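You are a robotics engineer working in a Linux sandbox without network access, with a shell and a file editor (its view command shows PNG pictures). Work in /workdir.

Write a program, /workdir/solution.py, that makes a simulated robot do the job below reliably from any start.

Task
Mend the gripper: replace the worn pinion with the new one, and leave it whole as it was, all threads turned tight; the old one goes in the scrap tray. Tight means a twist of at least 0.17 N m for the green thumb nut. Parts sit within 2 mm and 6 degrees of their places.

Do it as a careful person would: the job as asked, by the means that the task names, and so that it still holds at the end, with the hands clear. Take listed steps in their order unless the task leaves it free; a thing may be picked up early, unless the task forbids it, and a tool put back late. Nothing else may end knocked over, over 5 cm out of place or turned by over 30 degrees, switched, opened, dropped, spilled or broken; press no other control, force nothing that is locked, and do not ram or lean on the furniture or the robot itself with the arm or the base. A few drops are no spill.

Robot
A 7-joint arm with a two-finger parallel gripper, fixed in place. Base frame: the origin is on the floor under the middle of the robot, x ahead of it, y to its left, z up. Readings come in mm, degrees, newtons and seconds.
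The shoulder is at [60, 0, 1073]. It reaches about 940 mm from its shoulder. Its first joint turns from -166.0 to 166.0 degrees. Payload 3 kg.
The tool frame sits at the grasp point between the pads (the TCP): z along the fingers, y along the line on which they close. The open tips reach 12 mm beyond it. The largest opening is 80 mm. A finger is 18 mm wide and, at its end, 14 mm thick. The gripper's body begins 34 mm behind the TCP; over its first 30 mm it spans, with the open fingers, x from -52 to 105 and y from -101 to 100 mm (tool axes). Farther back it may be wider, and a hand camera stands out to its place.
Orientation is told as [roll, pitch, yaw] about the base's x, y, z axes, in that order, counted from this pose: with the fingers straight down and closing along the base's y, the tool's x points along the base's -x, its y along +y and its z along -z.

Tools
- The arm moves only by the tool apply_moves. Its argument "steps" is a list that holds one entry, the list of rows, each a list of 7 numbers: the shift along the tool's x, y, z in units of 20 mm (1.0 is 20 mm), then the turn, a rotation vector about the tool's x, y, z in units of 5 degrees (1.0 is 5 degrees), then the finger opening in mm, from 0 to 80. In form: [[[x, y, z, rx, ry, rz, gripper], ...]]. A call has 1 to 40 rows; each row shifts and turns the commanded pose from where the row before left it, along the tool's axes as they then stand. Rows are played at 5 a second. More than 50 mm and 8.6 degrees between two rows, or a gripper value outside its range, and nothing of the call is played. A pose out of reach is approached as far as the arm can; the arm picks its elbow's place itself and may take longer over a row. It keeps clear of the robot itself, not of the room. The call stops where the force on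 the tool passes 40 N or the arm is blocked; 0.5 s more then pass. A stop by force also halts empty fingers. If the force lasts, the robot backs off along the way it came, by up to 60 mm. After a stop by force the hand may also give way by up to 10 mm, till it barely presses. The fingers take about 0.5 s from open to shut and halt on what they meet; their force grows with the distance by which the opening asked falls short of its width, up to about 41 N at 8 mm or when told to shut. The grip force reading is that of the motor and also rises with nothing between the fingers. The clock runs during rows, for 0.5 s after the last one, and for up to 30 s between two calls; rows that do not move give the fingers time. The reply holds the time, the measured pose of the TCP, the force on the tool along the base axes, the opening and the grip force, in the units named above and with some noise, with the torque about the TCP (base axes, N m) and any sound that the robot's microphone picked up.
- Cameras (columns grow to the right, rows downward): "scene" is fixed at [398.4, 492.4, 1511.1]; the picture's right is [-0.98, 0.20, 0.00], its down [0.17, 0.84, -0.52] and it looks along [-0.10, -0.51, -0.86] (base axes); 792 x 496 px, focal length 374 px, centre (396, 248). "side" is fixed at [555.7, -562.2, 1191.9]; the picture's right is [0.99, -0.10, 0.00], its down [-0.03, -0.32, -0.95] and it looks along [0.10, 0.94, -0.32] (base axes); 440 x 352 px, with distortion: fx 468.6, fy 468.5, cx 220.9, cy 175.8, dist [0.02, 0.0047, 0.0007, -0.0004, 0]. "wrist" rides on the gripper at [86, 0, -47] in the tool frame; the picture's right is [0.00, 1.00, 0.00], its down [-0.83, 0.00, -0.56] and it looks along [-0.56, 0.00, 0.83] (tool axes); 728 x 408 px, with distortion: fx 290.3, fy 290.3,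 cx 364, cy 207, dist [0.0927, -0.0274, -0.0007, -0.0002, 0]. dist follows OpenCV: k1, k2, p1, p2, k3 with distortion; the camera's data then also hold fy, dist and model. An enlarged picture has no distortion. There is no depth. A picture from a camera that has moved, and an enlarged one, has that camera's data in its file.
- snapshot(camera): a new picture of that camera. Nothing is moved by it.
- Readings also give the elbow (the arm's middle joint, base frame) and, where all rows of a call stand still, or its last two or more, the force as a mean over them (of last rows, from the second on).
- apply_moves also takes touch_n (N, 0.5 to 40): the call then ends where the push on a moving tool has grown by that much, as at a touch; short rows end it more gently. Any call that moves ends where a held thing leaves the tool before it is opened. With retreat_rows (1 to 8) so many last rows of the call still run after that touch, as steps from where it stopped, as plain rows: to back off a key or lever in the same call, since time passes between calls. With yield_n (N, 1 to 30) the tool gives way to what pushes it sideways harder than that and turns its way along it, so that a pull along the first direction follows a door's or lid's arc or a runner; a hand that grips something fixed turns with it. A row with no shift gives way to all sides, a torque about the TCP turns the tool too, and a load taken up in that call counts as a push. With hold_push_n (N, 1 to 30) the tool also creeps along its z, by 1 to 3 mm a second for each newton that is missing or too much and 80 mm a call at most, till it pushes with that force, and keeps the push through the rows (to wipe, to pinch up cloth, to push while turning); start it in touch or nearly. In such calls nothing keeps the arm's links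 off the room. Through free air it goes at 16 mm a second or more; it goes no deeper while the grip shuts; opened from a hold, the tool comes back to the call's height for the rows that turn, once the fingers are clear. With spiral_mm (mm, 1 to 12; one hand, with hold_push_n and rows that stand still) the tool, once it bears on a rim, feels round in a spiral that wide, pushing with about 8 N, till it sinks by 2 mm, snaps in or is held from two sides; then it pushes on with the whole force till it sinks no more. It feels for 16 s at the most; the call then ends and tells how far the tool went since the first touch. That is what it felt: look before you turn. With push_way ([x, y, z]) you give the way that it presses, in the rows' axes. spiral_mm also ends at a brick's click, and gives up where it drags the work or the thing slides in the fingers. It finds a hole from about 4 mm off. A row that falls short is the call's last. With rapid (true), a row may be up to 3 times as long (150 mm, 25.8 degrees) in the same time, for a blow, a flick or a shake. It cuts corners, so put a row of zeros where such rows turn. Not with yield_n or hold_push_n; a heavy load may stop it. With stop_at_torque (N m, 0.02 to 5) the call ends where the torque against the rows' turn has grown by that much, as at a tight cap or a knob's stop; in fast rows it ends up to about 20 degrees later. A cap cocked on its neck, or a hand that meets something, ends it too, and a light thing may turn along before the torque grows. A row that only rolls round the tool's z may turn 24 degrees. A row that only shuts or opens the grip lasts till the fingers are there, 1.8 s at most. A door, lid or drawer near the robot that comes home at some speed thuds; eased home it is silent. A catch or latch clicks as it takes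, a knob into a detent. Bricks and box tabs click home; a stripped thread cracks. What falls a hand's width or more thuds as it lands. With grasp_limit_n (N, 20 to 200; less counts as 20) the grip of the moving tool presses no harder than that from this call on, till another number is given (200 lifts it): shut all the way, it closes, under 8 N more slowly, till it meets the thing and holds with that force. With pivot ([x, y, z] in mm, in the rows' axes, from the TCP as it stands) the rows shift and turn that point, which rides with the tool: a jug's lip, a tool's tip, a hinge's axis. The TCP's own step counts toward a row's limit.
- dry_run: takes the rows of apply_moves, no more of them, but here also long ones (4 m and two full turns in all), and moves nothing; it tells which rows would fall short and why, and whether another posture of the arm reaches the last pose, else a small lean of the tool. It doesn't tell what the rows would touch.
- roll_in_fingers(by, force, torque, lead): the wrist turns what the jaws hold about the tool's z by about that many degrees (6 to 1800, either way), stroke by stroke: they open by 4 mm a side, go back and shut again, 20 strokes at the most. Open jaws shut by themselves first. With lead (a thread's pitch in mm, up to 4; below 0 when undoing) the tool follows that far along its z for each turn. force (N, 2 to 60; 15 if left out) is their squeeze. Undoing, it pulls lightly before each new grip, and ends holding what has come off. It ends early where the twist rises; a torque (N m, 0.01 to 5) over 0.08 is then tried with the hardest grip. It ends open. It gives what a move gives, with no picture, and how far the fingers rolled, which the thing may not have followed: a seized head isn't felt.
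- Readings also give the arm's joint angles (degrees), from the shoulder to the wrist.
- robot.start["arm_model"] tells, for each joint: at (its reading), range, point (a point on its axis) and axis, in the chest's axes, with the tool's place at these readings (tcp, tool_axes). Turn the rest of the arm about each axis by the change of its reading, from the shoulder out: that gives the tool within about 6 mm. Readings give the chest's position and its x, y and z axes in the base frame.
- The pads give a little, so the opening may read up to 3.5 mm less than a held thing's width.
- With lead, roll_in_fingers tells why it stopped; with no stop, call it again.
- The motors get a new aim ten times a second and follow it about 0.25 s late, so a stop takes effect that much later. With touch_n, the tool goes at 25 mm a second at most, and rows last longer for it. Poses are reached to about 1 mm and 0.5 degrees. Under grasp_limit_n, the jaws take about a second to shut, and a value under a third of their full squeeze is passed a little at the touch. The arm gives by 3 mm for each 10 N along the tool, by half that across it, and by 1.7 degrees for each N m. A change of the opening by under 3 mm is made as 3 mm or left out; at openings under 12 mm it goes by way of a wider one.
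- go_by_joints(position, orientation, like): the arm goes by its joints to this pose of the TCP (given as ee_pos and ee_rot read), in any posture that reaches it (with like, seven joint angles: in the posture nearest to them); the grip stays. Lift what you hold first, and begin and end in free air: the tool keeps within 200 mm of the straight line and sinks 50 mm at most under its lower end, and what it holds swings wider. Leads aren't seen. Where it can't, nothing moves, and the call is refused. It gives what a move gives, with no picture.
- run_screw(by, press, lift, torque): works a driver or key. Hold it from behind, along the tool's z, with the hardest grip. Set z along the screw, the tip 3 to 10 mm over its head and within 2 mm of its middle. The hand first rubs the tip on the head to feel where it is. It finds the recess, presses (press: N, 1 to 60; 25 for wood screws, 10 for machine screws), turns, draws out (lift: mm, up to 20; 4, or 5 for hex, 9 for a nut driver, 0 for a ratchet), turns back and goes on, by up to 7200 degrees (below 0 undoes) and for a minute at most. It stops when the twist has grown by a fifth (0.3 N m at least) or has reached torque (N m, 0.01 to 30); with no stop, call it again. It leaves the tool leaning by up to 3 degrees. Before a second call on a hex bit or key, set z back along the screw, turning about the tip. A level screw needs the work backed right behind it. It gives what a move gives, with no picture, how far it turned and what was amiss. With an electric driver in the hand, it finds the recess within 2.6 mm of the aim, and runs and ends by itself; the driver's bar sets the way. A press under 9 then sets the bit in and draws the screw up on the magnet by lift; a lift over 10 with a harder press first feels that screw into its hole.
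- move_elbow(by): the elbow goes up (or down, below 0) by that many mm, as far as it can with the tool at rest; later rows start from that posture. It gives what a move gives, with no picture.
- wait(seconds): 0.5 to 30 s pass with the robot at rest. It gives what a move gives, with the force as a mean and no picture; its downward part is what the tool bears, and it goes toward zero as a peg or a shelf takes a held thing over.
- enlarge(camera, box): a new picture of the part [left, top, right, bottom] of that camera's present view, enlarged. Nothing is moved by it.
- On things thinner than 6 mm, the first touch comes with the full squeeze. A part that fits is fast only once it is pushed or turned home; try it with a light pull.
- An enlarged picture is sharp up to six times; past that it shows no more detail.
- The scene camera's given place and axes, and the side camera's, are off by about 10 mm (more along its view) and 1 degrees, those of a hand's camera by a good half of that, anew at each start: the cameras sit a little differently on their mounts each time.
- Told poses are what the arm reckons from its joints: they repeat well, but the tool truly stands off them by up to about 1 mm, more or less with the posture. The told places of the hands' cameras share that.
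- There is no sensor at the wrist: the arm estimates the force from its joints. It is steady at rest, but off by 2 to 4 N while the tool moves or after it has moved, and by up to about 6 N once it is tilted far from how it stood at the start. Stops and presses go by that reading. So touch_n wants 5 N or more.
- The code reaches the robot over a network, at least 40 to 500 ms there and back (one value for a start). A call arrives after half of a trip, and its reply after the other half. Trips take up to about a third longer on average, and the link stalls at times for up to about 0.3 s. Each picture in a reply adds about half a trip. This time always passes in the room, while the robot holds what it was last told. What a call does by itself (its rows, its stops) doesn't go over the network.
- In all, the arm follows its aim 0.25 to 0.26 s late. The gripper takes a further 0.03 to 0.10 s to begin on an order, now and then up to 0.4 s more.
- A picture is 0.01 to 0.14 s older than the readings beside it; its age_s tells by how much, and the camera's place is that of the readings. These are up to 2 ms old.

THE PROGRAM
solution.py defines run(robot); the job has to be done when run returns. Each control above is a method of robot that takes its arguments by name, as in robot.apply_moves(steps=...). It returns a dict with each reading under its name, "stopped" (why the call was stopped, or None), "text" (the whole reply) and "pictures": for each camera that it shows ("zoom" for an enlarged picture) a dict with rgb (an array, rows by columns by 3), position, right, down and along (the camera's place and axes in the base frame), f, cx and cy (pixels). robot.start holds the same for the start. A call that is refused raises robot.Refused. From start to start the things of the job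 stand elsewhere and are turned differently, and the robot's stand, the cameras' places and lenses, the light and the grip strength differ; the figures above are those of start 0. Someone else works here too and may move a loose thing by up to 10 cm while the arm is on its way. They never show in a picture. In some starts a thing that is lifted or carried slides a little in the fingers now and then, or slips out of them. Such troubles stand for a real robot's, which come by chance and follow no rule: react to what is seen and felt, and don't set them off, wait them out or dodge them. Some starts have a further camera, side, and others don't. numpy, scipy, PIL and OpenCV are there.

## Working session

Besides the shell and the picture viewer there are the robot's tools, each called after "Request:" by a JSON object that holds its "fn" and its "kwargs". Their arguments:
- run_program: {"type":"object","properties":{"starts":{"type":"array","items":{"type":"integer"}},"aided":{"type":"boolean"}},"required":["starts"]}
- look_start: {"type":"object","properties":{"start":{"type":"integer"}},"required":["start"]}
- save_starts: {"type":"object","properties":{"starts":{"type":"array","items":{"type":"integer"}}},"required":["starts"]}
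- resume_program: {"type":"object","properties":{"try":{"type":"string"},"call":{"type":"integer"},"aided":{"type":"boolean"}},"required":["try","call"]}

Start 0 reads:
t: 0.0
ee_pos: [396.9, 105.3, 1120.8]
ee_rot: [0.0, 0.0, 0.0]
contact_force: [0.0, 0.0, 0.0]
moment: [0.0, 0.0, 0.0]
grip_width: 80.0
finger_force: 0.0
joint angles: [15.5, -37.2, 1.6, 146.1, 1.0, 71.1, 16.5]
elbow: [-61.0, -31.0, 1375.0]
chest position: [-0.0, 0.1, 1073.0]
chest axes: [[1.0, 0.0, 0.0], [0.0, 1.0, 0.0], [0.0, 0.0, 1.0]]
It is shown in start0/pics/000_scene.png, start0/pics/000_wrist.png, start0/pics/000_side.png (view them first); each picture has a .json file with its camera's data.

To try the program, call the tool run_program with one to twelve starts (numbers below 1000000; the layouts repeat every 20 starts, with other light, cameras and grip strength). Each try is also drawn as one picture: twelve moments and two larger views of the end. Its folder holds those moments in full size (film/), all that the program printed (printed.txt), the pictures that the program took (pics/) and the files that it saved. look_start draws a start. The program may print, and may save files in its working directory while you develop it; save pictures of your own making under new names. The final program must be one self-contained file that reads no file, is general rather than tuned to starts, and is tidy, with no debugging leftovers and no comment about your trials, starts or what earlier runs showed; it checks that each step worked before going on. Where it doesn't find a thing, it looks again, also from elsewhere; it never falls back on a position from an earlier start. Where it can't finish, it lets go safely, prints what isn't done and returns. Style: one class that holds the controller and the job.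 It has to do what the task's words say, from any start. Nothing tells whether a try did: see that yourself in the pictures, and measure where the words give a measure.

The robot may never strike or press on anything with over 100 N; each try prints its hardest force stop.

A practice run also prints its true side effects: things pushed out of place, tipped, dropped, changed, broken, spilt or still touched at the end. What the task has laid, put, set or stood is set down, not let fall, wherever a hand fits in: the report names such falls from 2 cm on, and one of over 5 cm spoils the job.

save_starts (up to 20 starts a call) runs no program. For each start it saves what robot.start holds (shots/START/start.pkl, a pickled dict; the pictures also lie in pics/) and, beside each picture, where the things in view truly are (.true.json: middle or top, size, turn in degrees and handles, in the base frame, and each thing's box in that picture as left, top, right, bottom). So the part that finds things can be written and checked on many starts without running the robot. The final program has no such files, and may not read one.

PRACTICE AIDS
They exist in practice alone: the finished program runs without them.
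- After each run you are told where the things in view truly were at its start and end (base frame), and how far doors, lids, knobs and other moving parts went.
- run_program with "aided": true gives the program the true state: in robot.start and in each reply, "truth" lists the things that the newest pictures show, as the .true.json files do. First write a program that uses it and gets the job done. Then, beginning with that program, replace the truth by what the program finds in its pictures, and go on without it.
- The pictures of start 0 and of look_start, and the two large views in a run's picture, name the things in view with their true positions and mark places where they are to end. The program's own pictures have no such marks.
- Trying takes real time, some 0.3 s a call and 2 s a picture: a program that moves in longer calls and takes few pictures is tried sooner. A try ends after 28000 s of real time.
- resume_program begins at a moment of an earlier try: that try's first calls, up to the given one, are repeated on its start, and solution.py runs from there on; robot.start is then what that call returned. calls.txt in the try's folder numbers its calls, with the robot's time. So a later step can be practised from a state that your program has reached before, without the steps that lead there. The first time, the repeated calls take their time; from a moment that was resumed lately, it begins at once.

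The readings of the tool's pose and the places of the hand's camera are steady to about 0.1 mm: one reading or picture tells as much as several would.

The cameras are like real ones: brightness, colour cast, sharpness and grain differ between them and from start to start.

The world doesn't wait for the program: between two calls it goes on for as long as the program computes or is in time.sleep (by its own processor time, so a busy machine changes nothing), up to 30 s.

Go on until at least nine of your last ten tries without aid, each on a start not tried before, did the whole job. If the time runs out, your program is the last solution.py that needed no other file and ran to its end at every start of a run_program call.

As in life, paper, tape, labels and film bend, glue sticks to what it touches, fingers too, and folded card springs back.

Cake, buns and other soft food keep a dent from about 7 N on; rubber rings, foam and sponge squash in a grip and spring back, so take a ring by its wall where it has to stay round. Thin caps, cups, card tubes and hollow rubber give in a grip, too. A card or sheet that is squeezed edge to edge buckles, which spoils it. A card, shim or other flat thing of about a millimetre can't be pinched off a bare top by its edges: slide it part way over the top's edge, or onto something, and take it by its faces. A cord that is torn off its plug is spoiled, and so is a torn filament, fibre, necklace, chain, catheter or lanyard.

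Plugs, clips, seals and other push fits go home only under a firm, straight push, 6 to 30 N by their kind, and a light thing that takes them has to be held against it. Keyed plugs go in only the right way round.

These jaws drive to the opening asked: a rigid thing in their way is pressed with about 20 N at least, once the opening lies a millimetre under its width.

```bash
cd /workdir; ls -laR . | head -50; cat start0/pics/*.json; nproc; free -g; python3 -V; pip list 2>/dev/null
```

```text
.:
total 16
drwxr-xr-x  4 agent agent 4096 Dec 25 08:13 .
drwxr-xr-x 22 root  root  4096 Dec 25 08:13 ..
drwxr-xr-x  2 agent agent 4096 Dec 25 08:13 pics
drwxr-xr-x  3 agent agent 4096 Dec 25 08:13 start0

./pics:
total 8
drwxr-xr-x 2 agent agent 4096 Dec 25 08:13 .
drwxr-xr-x 4 agent agent 4096 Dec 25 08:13 ..

./start0:
total 12
drwxr-xr-x 3 agent agent 4096 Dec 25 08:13 .
drwxr-xr-x 4 agent agent 4096 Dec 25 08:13 ..
drwxr-xr-x 2 agent agent 4096 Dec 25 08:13 pics

./start0/pics:
total 1224
drwxr-xr-x 2 agent agent   4096 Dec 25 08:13 .
drwxr-xr-x 3 agent agent   4096 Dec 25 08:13 ..
-rw-r--r-- 1 agent agent    194 Jan  1  1970 000_scene.json
-rw-r--r-- 1 agent agent 630606 Jan  1  1970 000_scene.png
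-rw-r--r-- 1 agent agent    273 Jan  1  1970 000_side.json
-rw-r--r-- 1 agent agent 261420 Jan  1  1970 000_side.png
-rw-r--r-- 1 agent agent    273 Jan  1  1970 000_wrist.json
-rw-r--r-- 1 agent agent 338099 Jan  1  1970 000_wrist.png
{"position": [398.4, 492.4, 1511.1], "right": [-0.9791, 0.2032, 0.0], "down": [0.174, 0.8384, -0.5166], "along": [-0.105, -0.5058, -0.8562], "f": 373.8, "cx": 396.0, "cy": 248.0, "age_s": 0.055}{"position": [555.7, -562.2, 1191.9], "right": [0.9949, -0.1005, 0.0], "down": [-0.0318, -0.3152, -0.9485], "along": [0.0953, 0.9437, -0.3168], "f": 468.6, "cx": 220.9, "cy": 175.8, "fy": 468.5, "dist": [0.02, 0.0047, 0.0007, -0.0004, 0], "model": "radial", "age_s": 0.085}{"position": [311.3, 105.5, 1169.0], "right": [0.0011, 1.0, 0.0021], "down": [0.8266, -0.0021, 0.5628], "along": [0.5628, 0.0011, -0.8266], "f": 290.3, "cx": 364.0, "cy": 207.0, "fy": 290.3, "dist": [0.0927, -0.0274, -0.0007, -0.0002, 0], "model": "radial", "age_s": 0.024}2
               total        used        free      shared  buff/cache   available
Mem:               3           0           3           0           0           3
Swap:              0           0           0
Python 3.13.15
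```

View /workdir/start0/pics/000_scene.png

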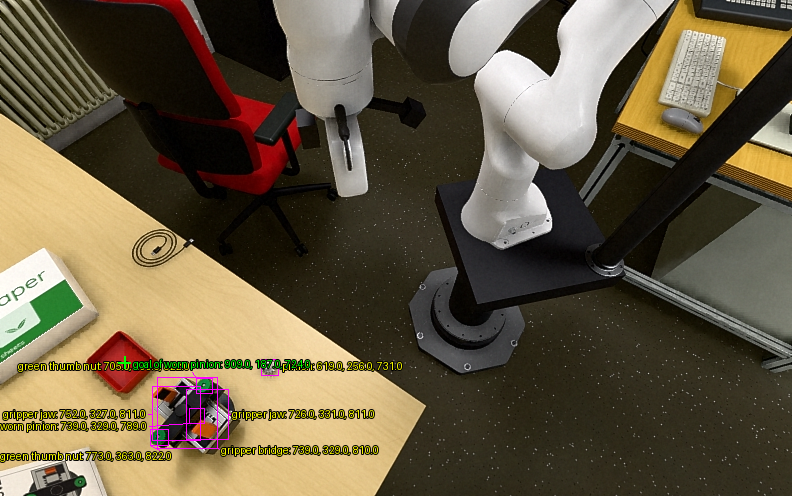

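View /workdir/start0/pics/000_wrist.png

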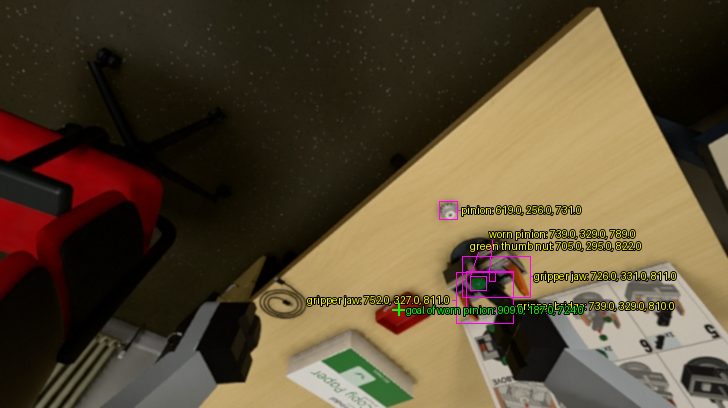

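View /workdir/start0/pics/000_side.png

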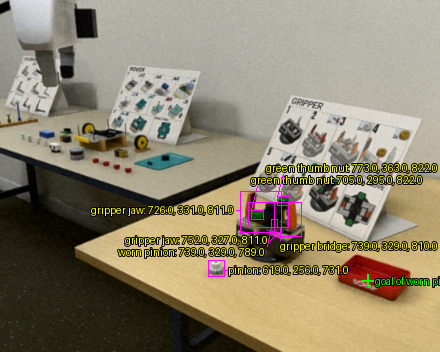

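Request:
{"fn": "save_starts", "kwargs": {"starts": [0,1,2,3,4,5,6,7,8,9,10,11,12,13,14,15,16,17,18,19]}}

```text
shots/0: start.pkl, pics/000_scene.true.json, pics/000_wrist.true.json, pics/000_side.true.json
shots/1: start.pkl, pics/000_scene.true.json, pics/000_wrist.true.json, pics/000_side.true.json
shots/2: start.pkl, pics/000_scene.true.json, pics/000_wrist.true.json, pics/000_side.true.json
shots/3: start.pkl, pics/000_scene.true.json, pics/000_wrist.true.json, pics/000_side.true.json
shots/4: start.pkl, pics/000_scene.true.json, pics/000_wrist.true.json, pics/000_side.true.json
shots/5: start.pkl, pics/000_scene.true.json, pics/000_wrist.true.json, pics/000_side.true.json
shots/6: start.pkl, pics/000_scene.true.json, pics/000_wrist.true.json, pics/000_side.true.json
shots/7: start.pkl, pics/000_scene.true.json, pics/000_wrist.true.json, pics/000_side.true.json
shots/8: start.pkl, pics/000_scene.true.json, pics/000_wrist.true.json, pics/000_side.true.json
shots/9: start.pkl, pics/000_scene.true.json, pics/000_wrist.true.json, pics/000_side.true.json
shots/10: start.pkl, pics/000_scene.true.json, pics/000_wrist.true.json, pics/000_side.true.json
shots/11: start.pkl, pics/000_scene.true.json, pics/000_wrist.true.json, pics/000_side.true.json
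shots/12: start.pkl, pics/000_scene.true.json, pics/000_wrist.true.json, pics/000_side.true.json
shots/13: start.pkl, pics/000_scene.true.json, pics/000_wrist.true.json, pics/000_side.true.json
shots/14: start.pkl, pics/000_scene.true.json, pics/000_wrist.true.json, pics/000_side.true.json
shots/15: start.pkl, pics/000_scene.true.json, pics/000_wrist.true.json, pics/000_side.true.json
shots/16: start.pkl, pics/000_scene.true.json, pics/000_wrist.true.json, pics/000_side.true.json
shots/17: start.pkl, pics/000_scene.true.json, pics/000_wrist.true.json, pics/000_side.true.json
shots/18: start.pkl, pics/000_scene.true.json, pics/000_wrist.true.json, pics/000_side.true.json
shots/19: start.pkl, pics/000_scene.true.json, pics/000_wrist.true.json, pics/000_side.true.json
```

```bash
cd /workdir; ls -la shots/0 shots/0/pics; cat shots/0/pics/000_scene.true.json; echo; python3 -c "
import pickle
d=pickle.load(open('shots/0/start.pkl','rb'))
for k,v in d.items():
    if k=='pictures':
        for c,p in v.items(): print(c,{a:(b if a!='rgb' else b.shape) for a,b in p.items()})
    else: print(k,repr(v))
import numpy, scipy, cv2, PIL
print(numpy.__version__, scipy.__version__, cv2.__version__, PIL.__version__)
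"
```

```text
shots/0:
total 2492
drwxr-xr-x  3 agent agent    4096 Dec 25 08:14 .
drwxr-xr-x 22 agent agent    4096 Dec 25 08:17 ..
drwxr-xr-x  2 agent agent    4096 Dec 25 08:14 pics
-rw-r--r--  1 agent agent 2537450 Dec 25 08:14 start.pkl

shots/0/pics:
total 1256
drwxr-xr-x 2 agent agent   4096 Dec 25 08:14 .
drwxr-xr-x 3 agent agent   4096 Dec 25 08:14 ..
-rw-r--r-- 1 agent agent    194 Jan  1  1970 000_scene.json
-rw-r--r-- 1 agent agent 638196 Jan  1  1970 000_scene.png
-rw-r--r-- 1 agent agent   1309 Jan  1  1970 000_scene.true.json
-rw-r--r-- 1 agent agent    273 Jan  1  1970 000_side.json
-rw-r--r-- 1 agent agent 262831 Jan  1  1970 000_side.png
-rw-r--r-- 1 agent agent   1309 Jan  1  1970 000_side.true.json
-rw-r--r-- 1 agent agent    273 Jan  1  1970 000_wrist.json
-rw-r--r-- 1 agent agent 344235 Jan  1  1970 000_wrist.png
-rw-r--r-- 1 agent agent   1280 Jan  1  1970 000_wrist.true.json
{"time_s": 0.0, "things": [{"name": "gripper jaw", "centre": [752.0, 327.0, 811.0], "size": [94.0, 38.0, 66.0], "yaw": -45.0, "tilt": 0, "foot_top_z": [778.0, 844.0], "box": [152, 386, 200, 440]}, {"name": "gripper jaw", "centre": [726.0, 331.0, 811.0], "size": [94.0, 38.0, 66.0], "yaw": 135.0, "tilt": 0, "foot_top_z": [778.0, 844.0], "box": [186, 389, 228, 439]}, {"name": "pinion", "centre": [619.0, 256.0, 731.0], "size": [31.0, 32.0, 22.0], "yaw": 42.0, "tilt": 0, "foot_top_z": [720.0, 742.0], "box": [261, 359, 278, 375]}, {"name": "gripper bridge", "centre": [739.0, 329.0, 810.0], "size": [32.0, 120.0, 39.0], "yaw": -45.0, "tilt": 0, "foot_top_z": [790.0, 830.0], "box": [157, 377, 217, 448]}, {"name": "green thumb nut", "centre": [705.0, 295.0, 822.0], "size": [24.0, 24.0, 13.0], "yaw": -45.0, "tilt": 0, "foot_top_z": [816.0, 829.0], "box": [196, 378, 212, 393]}, {"name":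 "green thumb nut", "centre": [773.0, 363.0, 822.0], "size": [24.0, 24.0, 13.0], "yaw": -45.0, "tilt": 0, "foot_top_z": [816.0, 829.0], "box": [150, 429, 168, 445]}, {"name": "worn pinion", "centre": [739.0, 329.0, 789.0], "size": [31.0, 32.0, 22.0], "yaw": -45.0, "tilt": 0, "foot_top_z": [778.0, 800.0], "box": [189, 408, 204, 423]}, {"name": "scrap", "top": [909.0, 187.0, 724.0], "size": [104.0, 74.0], "yaw": -45.0}]}
stopped None
text 't: 0.0\nee_pos: [396.9, 105.3, 1120.8]\nee_rot: [0.0, 0.0, 0.0]\ncontact_force: [0.0, 0.0, 0.0]\nmoment: [0.0, 0.0, 0.0]\ngrip_width: 80.0\nfinger_force: 0.0\njoint angles: [15.5, -37.2, 1.6, 146.1, 1.0, 71.1, 16.5]\nelbow: [-61.0, -31.0, 1375.0]\nchest position: [-0.0, 0.1, 1073.0]\nchest axes: [[1.0, 0.0, 0.0], [0.0, 1.0, 0.0], [0.0, 0.0, 1.0]]'
t 0.0
ee_pos [396.9, 105.3, 1120.8]
ee_rot [0.0, 0.0, 0.0]
contact_force [0.0, 0.0, 0.0]
moment [0.0, 0.0, 0.0]
grip_width 80.0
finger_force 0.0
joint angles [15.5, -37.2, 1.6, 146.1, 1.0, 71.1, 16.5]
elbow [-61.0, -31.0, 1375.0]
chest position [-0.0, 0.1, 1073.0]
chest axes [[1.0, 0.0, 0.0], [0.0, 1.0, 0.0], [0.0, 0.0, 1.0]]
scene {'position': array([ 398.4,  492.4, 1511.1]), 'right': array([-0.9791,  0.2032,  0.    ]), 'down': array([ 0.174 ,  0.8384, -0.5166]), 'along': array([-0.105 , -0.5058, -0.8562]), 'f': 373.8, 'cx': 396.0, 'cy': 248.0, 'age_s': 0.055, 'rgb': (496, 792, 3)}
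wrist {'position': array([ 311.3,  105.5, 1169. ]), 'right': array([0.0011, 1.    , 0.0021]), 'down': array([ 0.8266, -0.0021,  0.5628]), 'along': array([ 0.5628,  0.0011, -0.8266]), 'f': 290.3, 'cx': 364.0, 'cy': 207.0, 'fy': 290.3, 'dist': array([ 0.0927, -0.0274, -0.0007, -0.0002,  0.    ]), 'model': 'radial', 'age_s': 0.024, 'rgb': (408, 728, 3)}
side {'position': array([ 555.7, -562.2, 1191.9]), 'right': array([ 0.9949, -0.1005,  0.    ]), 'down': array([-0.0318, -0.3152, -0.9485]), 'along': array([ 0.0953,  0.9437, -0.3168]), 'f': 468.6, 'cx': 220.9, 'cy': 175.8, 'fy': 468.5, 'dist': array([ 0.02  ,  0.0047,  0.0007, -0.0004,  0.    ]), 'model': 'radial', 'age_s': 0.085, 'rgb': (352, 440, 3)}
arm_model {'at': [15.54, -37.17, 1.56, 146.12, 1.01, 71.06, 16.49], 'range': [[-164.0, 164.0], [-99.0, 99.0], [-164.0, 164.0], [6.0, 174.0], [-164.0, 164.0], [-33.0, 179.0], [-209.0, 119.0]], 'point': [[60.0, 0.0, 0.0], [60.0, 0.0, 0.0], [-123.9, -51.1, 251.8], [-61.2, -31.4, 301.6], [312.4, 80.5, 254.9], [312.4, 80.5, 254.9], [396.7, 105.4, 147.9]], 'axis': [[0.0, 0.0, 1.0], [-0.2679, 0.9635, 0.0], [-0.582, -0.1618, 0.7969], [-0.2886, 0.9573, -0.0164], [0.907, 0.2679, -0.3249], [-0.2832, 0.9591, 0.0002], [-0.0004, 0.0001, -1.0]], 'slides': [False, False, False, False, False, False, False], 'tcp': [396.7, 105.4, 47.9], 'tool_axes': [[-1.0, 0.0008, 0.0004], [0.0008, 1.0, 0.0001], [-0.0004, 0.0001, -1.0]]}
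2.3.5 1.16.1 4.12.0 12.3.0
```

```bash
cd /workdir; python3 -c "
import pickle, json, glob
for s in range(20):
    d=pickle.load(open(f'shots/{s}/start.pkl','rb'))
    th={}
    for f in glob.glob(f'shots/{s}/pics/*.true.json'):
        for t in json.load(open(f))['things']:
            th[(t['name'],tuple(t.get('centre',t.get('top'))))]=t
    print(s,d['ee_pos'],d['ee_rot'],d['chest position'],d['joint angles'],[k for k in d if k in ('scene','side','wrist')], d['arm_model']['point'][0])
    for k,t in th.items():
        if 'jaw' in k[0] and 0: continue
        print('     ',k,t['size'],t['yaw'])
"

```

```text
0 [396.9, 105.3, 1120.8] [0.0, 0.0, 0.0] [-0.0, 0.1, 1073.0] [15.5, -37.2, 1.6, 146.1, 1.0, 71.1, 16.5] [] [60.0, 0.0, 0.0]
      ('gripper jaw', (752.0, 327.0, 811.0)) [94.0, 38.0, 66.0] -45.0
      ('gripper jaw', (726.0, 331.0, 811.0)) [94.0, 38.0, 66.0] 135.0
      ('pinion', (619.0, 256.0, 731.0)) [31.0, 32.0, 22.0] 42.0
      ('gripper bridge', (739.0, 329.0, 810.0)) [32.0, 120.0, 39.0] -45.0
      ('green thumb nut', (705.0, 295.0, 822.0)) [24.0, 24.0, 13.0] -45.0
      ('green thumb nut', (773.0, 363.0, 822.0)) [24.0, 24.0, 13.0] -45.0
      ('worn pinion', (739.0, 329.0, 789.0)) [31.0, 32.0, 22.0] -45.0
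      ('scrap', (909.0, 187.0, 724.0)) [104.0, 74.0] -45.0
1 [388.3, -105.3, 1047.1] [0.0, 0.0, 0.0] [-0.0, 0.1, 1072.9] [-16.8, -35.4, -1.0, 156.0, -0.6, 59.4, -17.2] [] [60.0, 0.0, 0.0]
      ('gripper jaw', (575.0, 221.0, 811.0)) [94.0, 38.0, 66.0] -45.0
      ('gripper jaw', (549.0, 225.0, 811.0)) [94.0, 38.0, 66.0] 135.0
      ('pinion', (436.0, 186.0, 731.0)) [31.0, 32.0, 22.0] 126.0
      ('gripper bridge', (562.0, 223.0, 810.0)) [32.0, 120.0, 39.0] -45.0
      ('green thumb nut', (528.0, 189.0, 822.0)) [24.0, 24.0, 13.0] -45.0
      ('green thumb nut', (596.0, 257.0, 822.0)) [24.0, 24.0, 13.0] -45.0
      ('worn pinion', (562.0, 223.0, 789.0)) [31.0, 32.0, 22.0] -45.0
      ('scrap', (513.0, 98.0, 724.0)) [104.0, 74.0] 95.0
      ('scrap tray', (513.0, 98.0, 734.0)) [110.0, 80.0, 28.0] 95.0
      ('USB cable connector', (629.0, -195.0, 723.0)) [25.0, 12.0, 6.0] -135.0
2 [183.9, -423.5, 1042.5] [0.0, 0.0, 0.0] [0.2, -0.1, 1073.1] [-71.5, -16.4, -2.1, 140.9, -0.7, 55.5, -73.1] [] [60.0, 0.0, 0.0]
      ('gripper jaw', (563.0, -251.0, 811.0)) [94.0, 38.0, 66.0] -90.0
      ('gripper jaw', (547.0, -229.0, 811.0)) [94.0, 38.0, 66.0] 90.0
      ('pinion', (647.0, -331.0, 731.0)) [31.0, 32.0, 22.0] -71.0
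      ('gripper bridge', (555.0, -240.0, 810.0)) [32.0, 120.0, 39.0] -90.0
      ('green thumb nut', (507.0, -240.0, 822.0)) [24.0, 24.0, 13.0] -90.0
      ('green thumb nut', (603.0, -240.0, 822.0)) [24.0, 24.0, 13.0] -90.0
      ('worn pinion', (555.0, -240.0, 789.0)) [31.0, 32.0, 22.0] -90.0
      ('scrap', (435.0, -198.0, 724.0)) [104.0, 74.0] 36.0
      ('USB cable connector', (306.0, -582.0, 723.0)) [25.0, 12.0, 6.0] 180.0
      ('USB cable connector', (365.0, -631.0, 723.0)) [25.0, 12.0, 6.0] 0.0Traceback (most recent call last):
  File "<string>", line 12, in <module>
    print('     ',k,t['size'],t['yaw'])
                    ~^^^^^^^^
KeyError: 'size'
```

```bash
cd /workdir; mkdir -p v; python3 -c "
import cv2, numpy as np
for cam,n in (('scene',3),('wrist',3),('side',5)):
    ims=[cv2.imread(f'shots/{s}/pics/000_{cam}.png') for s in range(20)]
    h,w=ims[0].shape[:2]
    ims=[cv2.resize(i,(w,h)) for i in ims]
    sc=0.6 if cam!='side' else 0.9
    ims=[cv2.resize(i,None,fx=sc,fy=sc,interpolation=cv2.INTER_AREA) for i in ims]
    for k,i in enumerate(ims): cv2.putText(i,str(k),(5,20),0,0.7,(0,255,255),2)
    cv2.imwrite(f'v/all_{cam}.png',np.vstack([np.hstack(ims[r*4:r*4+4]) for r in range(5)]))
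"
```

```text
(no output)
```

```bash
cd /workdir; python3 -c "
import pickle, json, glob
for s in range(20):
    d=pickle.load(open(f'shots/{s}/start.pkl','rb'))
    th={}
    for f in glob.glob(f'shots/{s}/pics/*.true.json'):
        for t in json.load(open(f))['things']:
            th[(t['name'],tuple(t.get('centre',t.get('top',[0]))))]=t
    print(s,d['ee_pos'],d['ee_rot'],d['chest position'],d['joint angles'],list(d['pictures']))
    o=[]
    for k,t in th.items():
        if 'jaw' in k[0] or 'nut' in k[0] or 'worn' in k[0] or 'USB' in k[0]: continue
        o.append(f\"{k[0]} {[int(x) for x in k[1]]} {t.get('size') if k[0] not in ('pinion','gripper bridge','scrap') else ''} {t.get('yaw')}\")
    print('    ','; '.join(o))
"

```

```text
0 [396.9, 105.3, 1120.8] [0.0, 0.0, 0.0] [-0.0, 0.1, 1073.0] [15.5, -37.2, 1.6, 146.1, 1.0, 71.1, 16.5] ['scene', 'wrist', 'side']
     pinion [619, 256, 731]  42.0; gripper bridge [739, 329, 810]  -45.0; scrap [909, 187, 724]  -45.0
1 [388.3, -105.3, 1047.1] [0.0, 0.0, 0.0] [-0.0, 0.1, 1072.9] [-16.8, -35.4, -1.0, 156.0, -0.6, 59.4, -17.2] ['scene', 'wrist', 'side']
     pinion [436, 186, 731]  126.0; gripper bridge [562, 223, 810]  -45.0; scrap [513, 98, 724]  95.0; scrap tray [513, 98, 734] [110.0, 80.0, 28.0] 95.0
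2 [183.9, -423.5, 1042.5] [0.0, 0.0, 0.0] [0.2, -0.1, 1073.1] [-71.5, -16.4, -2.1, 140.9, -0.7, 55.5, -73.1] ['scene', 'wrist', 'side']
     pinion [647, -331, 731]  -71.0; gripper bridge [555, -240, 810]  -90.0; scrap [435, -198, 724]  36.0
3 [369.4, 314.4, 1072.7] [-0.1, 0.0, 0.0] [0.0, -0.1, 1073.0] [43.6, -18.3, 1.7, 138.1, 0.6, 60.3, 45.0] ['scene', 'wrist', 'side']
     pinion [514, 511, 731]  136.0; brass collar [562, 364, 804] [20.0, 20.0, 9.0] -45.0; gripper bridge [562, 364, 810]  -45.0; scrap [493, 251, 724]  3.0; scrap tray [493, 251, 734] [110.0, 80.0, 28.0] 3.0
4 [434.0, -42.1, 1086.8] [0.0, 0.0, 0.0] [-0.0, 0.1, 1073.0] [-5.3, -31.2, -1.0, 146.9, -0.6, 64.3, -5.9] ['scene', 'wrist', 'side']
     pinion [746, 169, 731]  63.0; gripper bridge [633, 223, 810]  -45.0; scrap [803, 81, 724]  -45.0
5 [397.8, 277.6, 1036.1] [0.0, 0.0, 0.0] [-0.1, 0.2, 1073.1] [39.3, -16.6, 0.1, 142.1, 0.0, 54.5, 39.4] ['scene', 'wrist', 'side']
     pinion [610, 190, 731]  158.0; brass collar [598, 400, 804] [20.0, 20.0, 9.0] -45.0; gripper bridge [598, 400, 810]  -45.0; scrap [767, 258, 724]  -45.0
6 [347.8, 438.7, 1092.1] [0.0, 0.0, 0.0] [-0.0, 0.0, 1073.0] [56.4, -4.8, 0.3, 121.1, 0.0, 63.7, 56.7] ['scene', 'wrist', 'side']
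     pinion [316, 413, 731]  52.0; gripper bridge [562, 435, 810]  -45.0; scrap [666, 356, 724]  136.0
7 [399.0, 324.6, 1113.2] [0.0, 0.0, 0.0] [0.1, 0.0, 1072.7] [42.3, -15.2, 1.3, 129.0, 0.4, 66.2, 43.5] ['scene', 'wrist', 'side']
     pinion [254, 351, 731]  -21.0; gripper bridge [527, 329, 810]  -45.0; scrap [400, 257, 724]  -97.0; scrap tray [400, 257, 734] [110.0, 80.0, 28.0] -97.0
8 [242.7, 391.6, 1085.5] [0.0, 0.0, 0.0] [0.1, -0.1, 1073.1] [64.2, -20.7, 0.7, 138.3, 0.3, 62.4, 64.7] ['scene', 'wrist', 'side']
     pinion [379, 297, 731]  8.0; gripper bridge [597, 258, 810]  -45.0; scrap [521, 178, 727]  -162.0
9 [430.5, 223.6, 1047.0] [0.0, 0.0, 0.0] [-0.0, -0.0, 1073.1] [29.5, -18.3, 1.6, 142.0, 0.6, 56.2, 30.6] ['scene', 'wrist', 'side']
     pinion [520, 459, 731]  164.0; brass collar [562, 294, 804] [20.0, 20.0, 9.0] -45.0; gripper bridge [562, 294, 810]  -45.0; scrap [732, 152, 724]  -45.0; scrap tray [732, 152, 734] [110.0, 80.0, 28.0] -45.0
10 [167.2, 500.3, 1104.3] [0.0, 0.0, 0.0] [-0.1, -0.1, 1073.1] [77.1, -7.5, 0.8, 122.2, 0.1, 65.4, 77.9] ['scene', 'wrist', 'side']
     pinion [523, 354, 731]  58.0; gripper bridge [668, 329, 810]  -45.0; scrap [653, 211, 724]  -52.0
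11 [176.2, -489.8, 1043.5] [0.2, 0.0, 0.0] [0.1, -0.0, 1073.1] [-73.8, -5.7, -2.8, 129.4, -0.3, 56.4, -76.4] ['scene', 'wrist', 'side']
     pinion [592, -364, 731]  -17.0; gripper bridge [605, -240, 810]  -90.0; scrap [625, -460, 724]  -90.0
12 [458.2, 310.3, 1086.7] [0.0, 0.0, 0.0] [-0.0, -0.1, 1073.1] [36.7, -8.0, 1.2, 125.4, 0.2, 62.5, 37.8] ['scene', 'wrist', 'side']
     pinion [482, 447, 731]  -83.0; brass collar [598, 400, 804] [20.0, 20.0, 9.0] -45.0; gripper bridge [598, 400, 810]  -45.0; scrap [539, 313, 724]  -38.0; scrap tray [539, 313, 734] [110.0, 80.0, 28.0] -38.0
13 [341.2, 323.4, 1093.1] [0.0, 0.0, 0.0] [0.1, -0.2, 1073.2] [49.4, -21.7, -0.5, 138.1, -0.2, 63.5, 49.1] ['scene', 'wrist', 'side']
     pinion [536, 390, 731]  -163.0; brass collar [633, 364, 804] [20.0, 20.0, 9.0] -45.0; gripper bridge [633, 364, 810]  -45.0; scrap [803, 223, 724]  -45.0
14 [294.0, 379.1, 1026.6] [0.0, 0.0, 0.0] [0.0, 0.0, 1072.9] [57.6, -14.4, 0.7, 141.5, 0.2, 52.8, 58.2] ['scene', 'wrist', 'side']
     pinion [512, 305, 731]  157.0; gripper bridge [633, 364, 810]  -45.0; scrap [803, 223, 724]  -45.0
15 [398.7, 97.7, 1082.2] [0.0, 0.0, 0.0] [-0.0, 0.1, 1073.1] [16.0, -35.9, 0.1, 151.0, 0.1, 64.9, 16.0] ['scene', 'wrist', 'side']
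     pinion [455, 175, 731]  8.0; gripper bridge [562, 293, 810]  -45.0; scrap [651, 350, 724]  149.0
16 [197.8, 393.9, 1021.4] [0.0, 0.0, 0.0] [-0.0, -0.0, 1073.0] [69.3, -19.0, 1.4, 146.8, 0.6, 52.1, 70.3] ['scene', 'wrist', 'side']
     pinion [479, 323, 731]  -115.0; brass collar [562, 294, 804] [20.0, 20.0, 9.0] -45.0; gripper bridge [562, 294, 810]  -45.0; scrap [732, 152, 724]  -45.0
17 [503.9, -99.8, 1036.6] [0.0, 0.1, 0.0] [-0.0, 0.0, 1072.8] [2.7, -14.0, -14.9, 138.9, -4.4, 54.7, -9.2] ['scene', 'wrist', 'side']
     pinion [698, 218, 731]  -86.0; brass collar [704, 364, 804] [20.0, 20.0, 9.0] -45.0; gripper bridge [704, 364, 810]  -45.0; scrap [873, 223, 724]  -45.0
18 [372.6, 310.8, 1097.4] [0.0, 0.0, 0.0] [0.1, 0.0, 1073.0] [44.8, -19.6, 0.1, 135.6, 0.0, 64.0, 44.8] ['scene', 'wrist', 'side']
     pinion [461, 441, 731]  -93.0; gripper bridge [598, 329, 810]  -45.0; scrap [440, 279, 724]  17.0; scrap tray [440, 279, 734] [110.0, 80.0, 28.0] 17.0
19 [344.5, 341.8, 1071.9] [0.0, 0.0, -0.1] [0.3, -0.1, 1073.0] [50.1, -17.7, 0.1, 137.6, 0.0, 60.1, 50.3] ['scene', 'wrist', 'side']
     pinion [524, 626, 731]  -91.0; gripper bridge [633, 435, 810]  -45.0; scrap [803, 293, 724]  -45.0
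```

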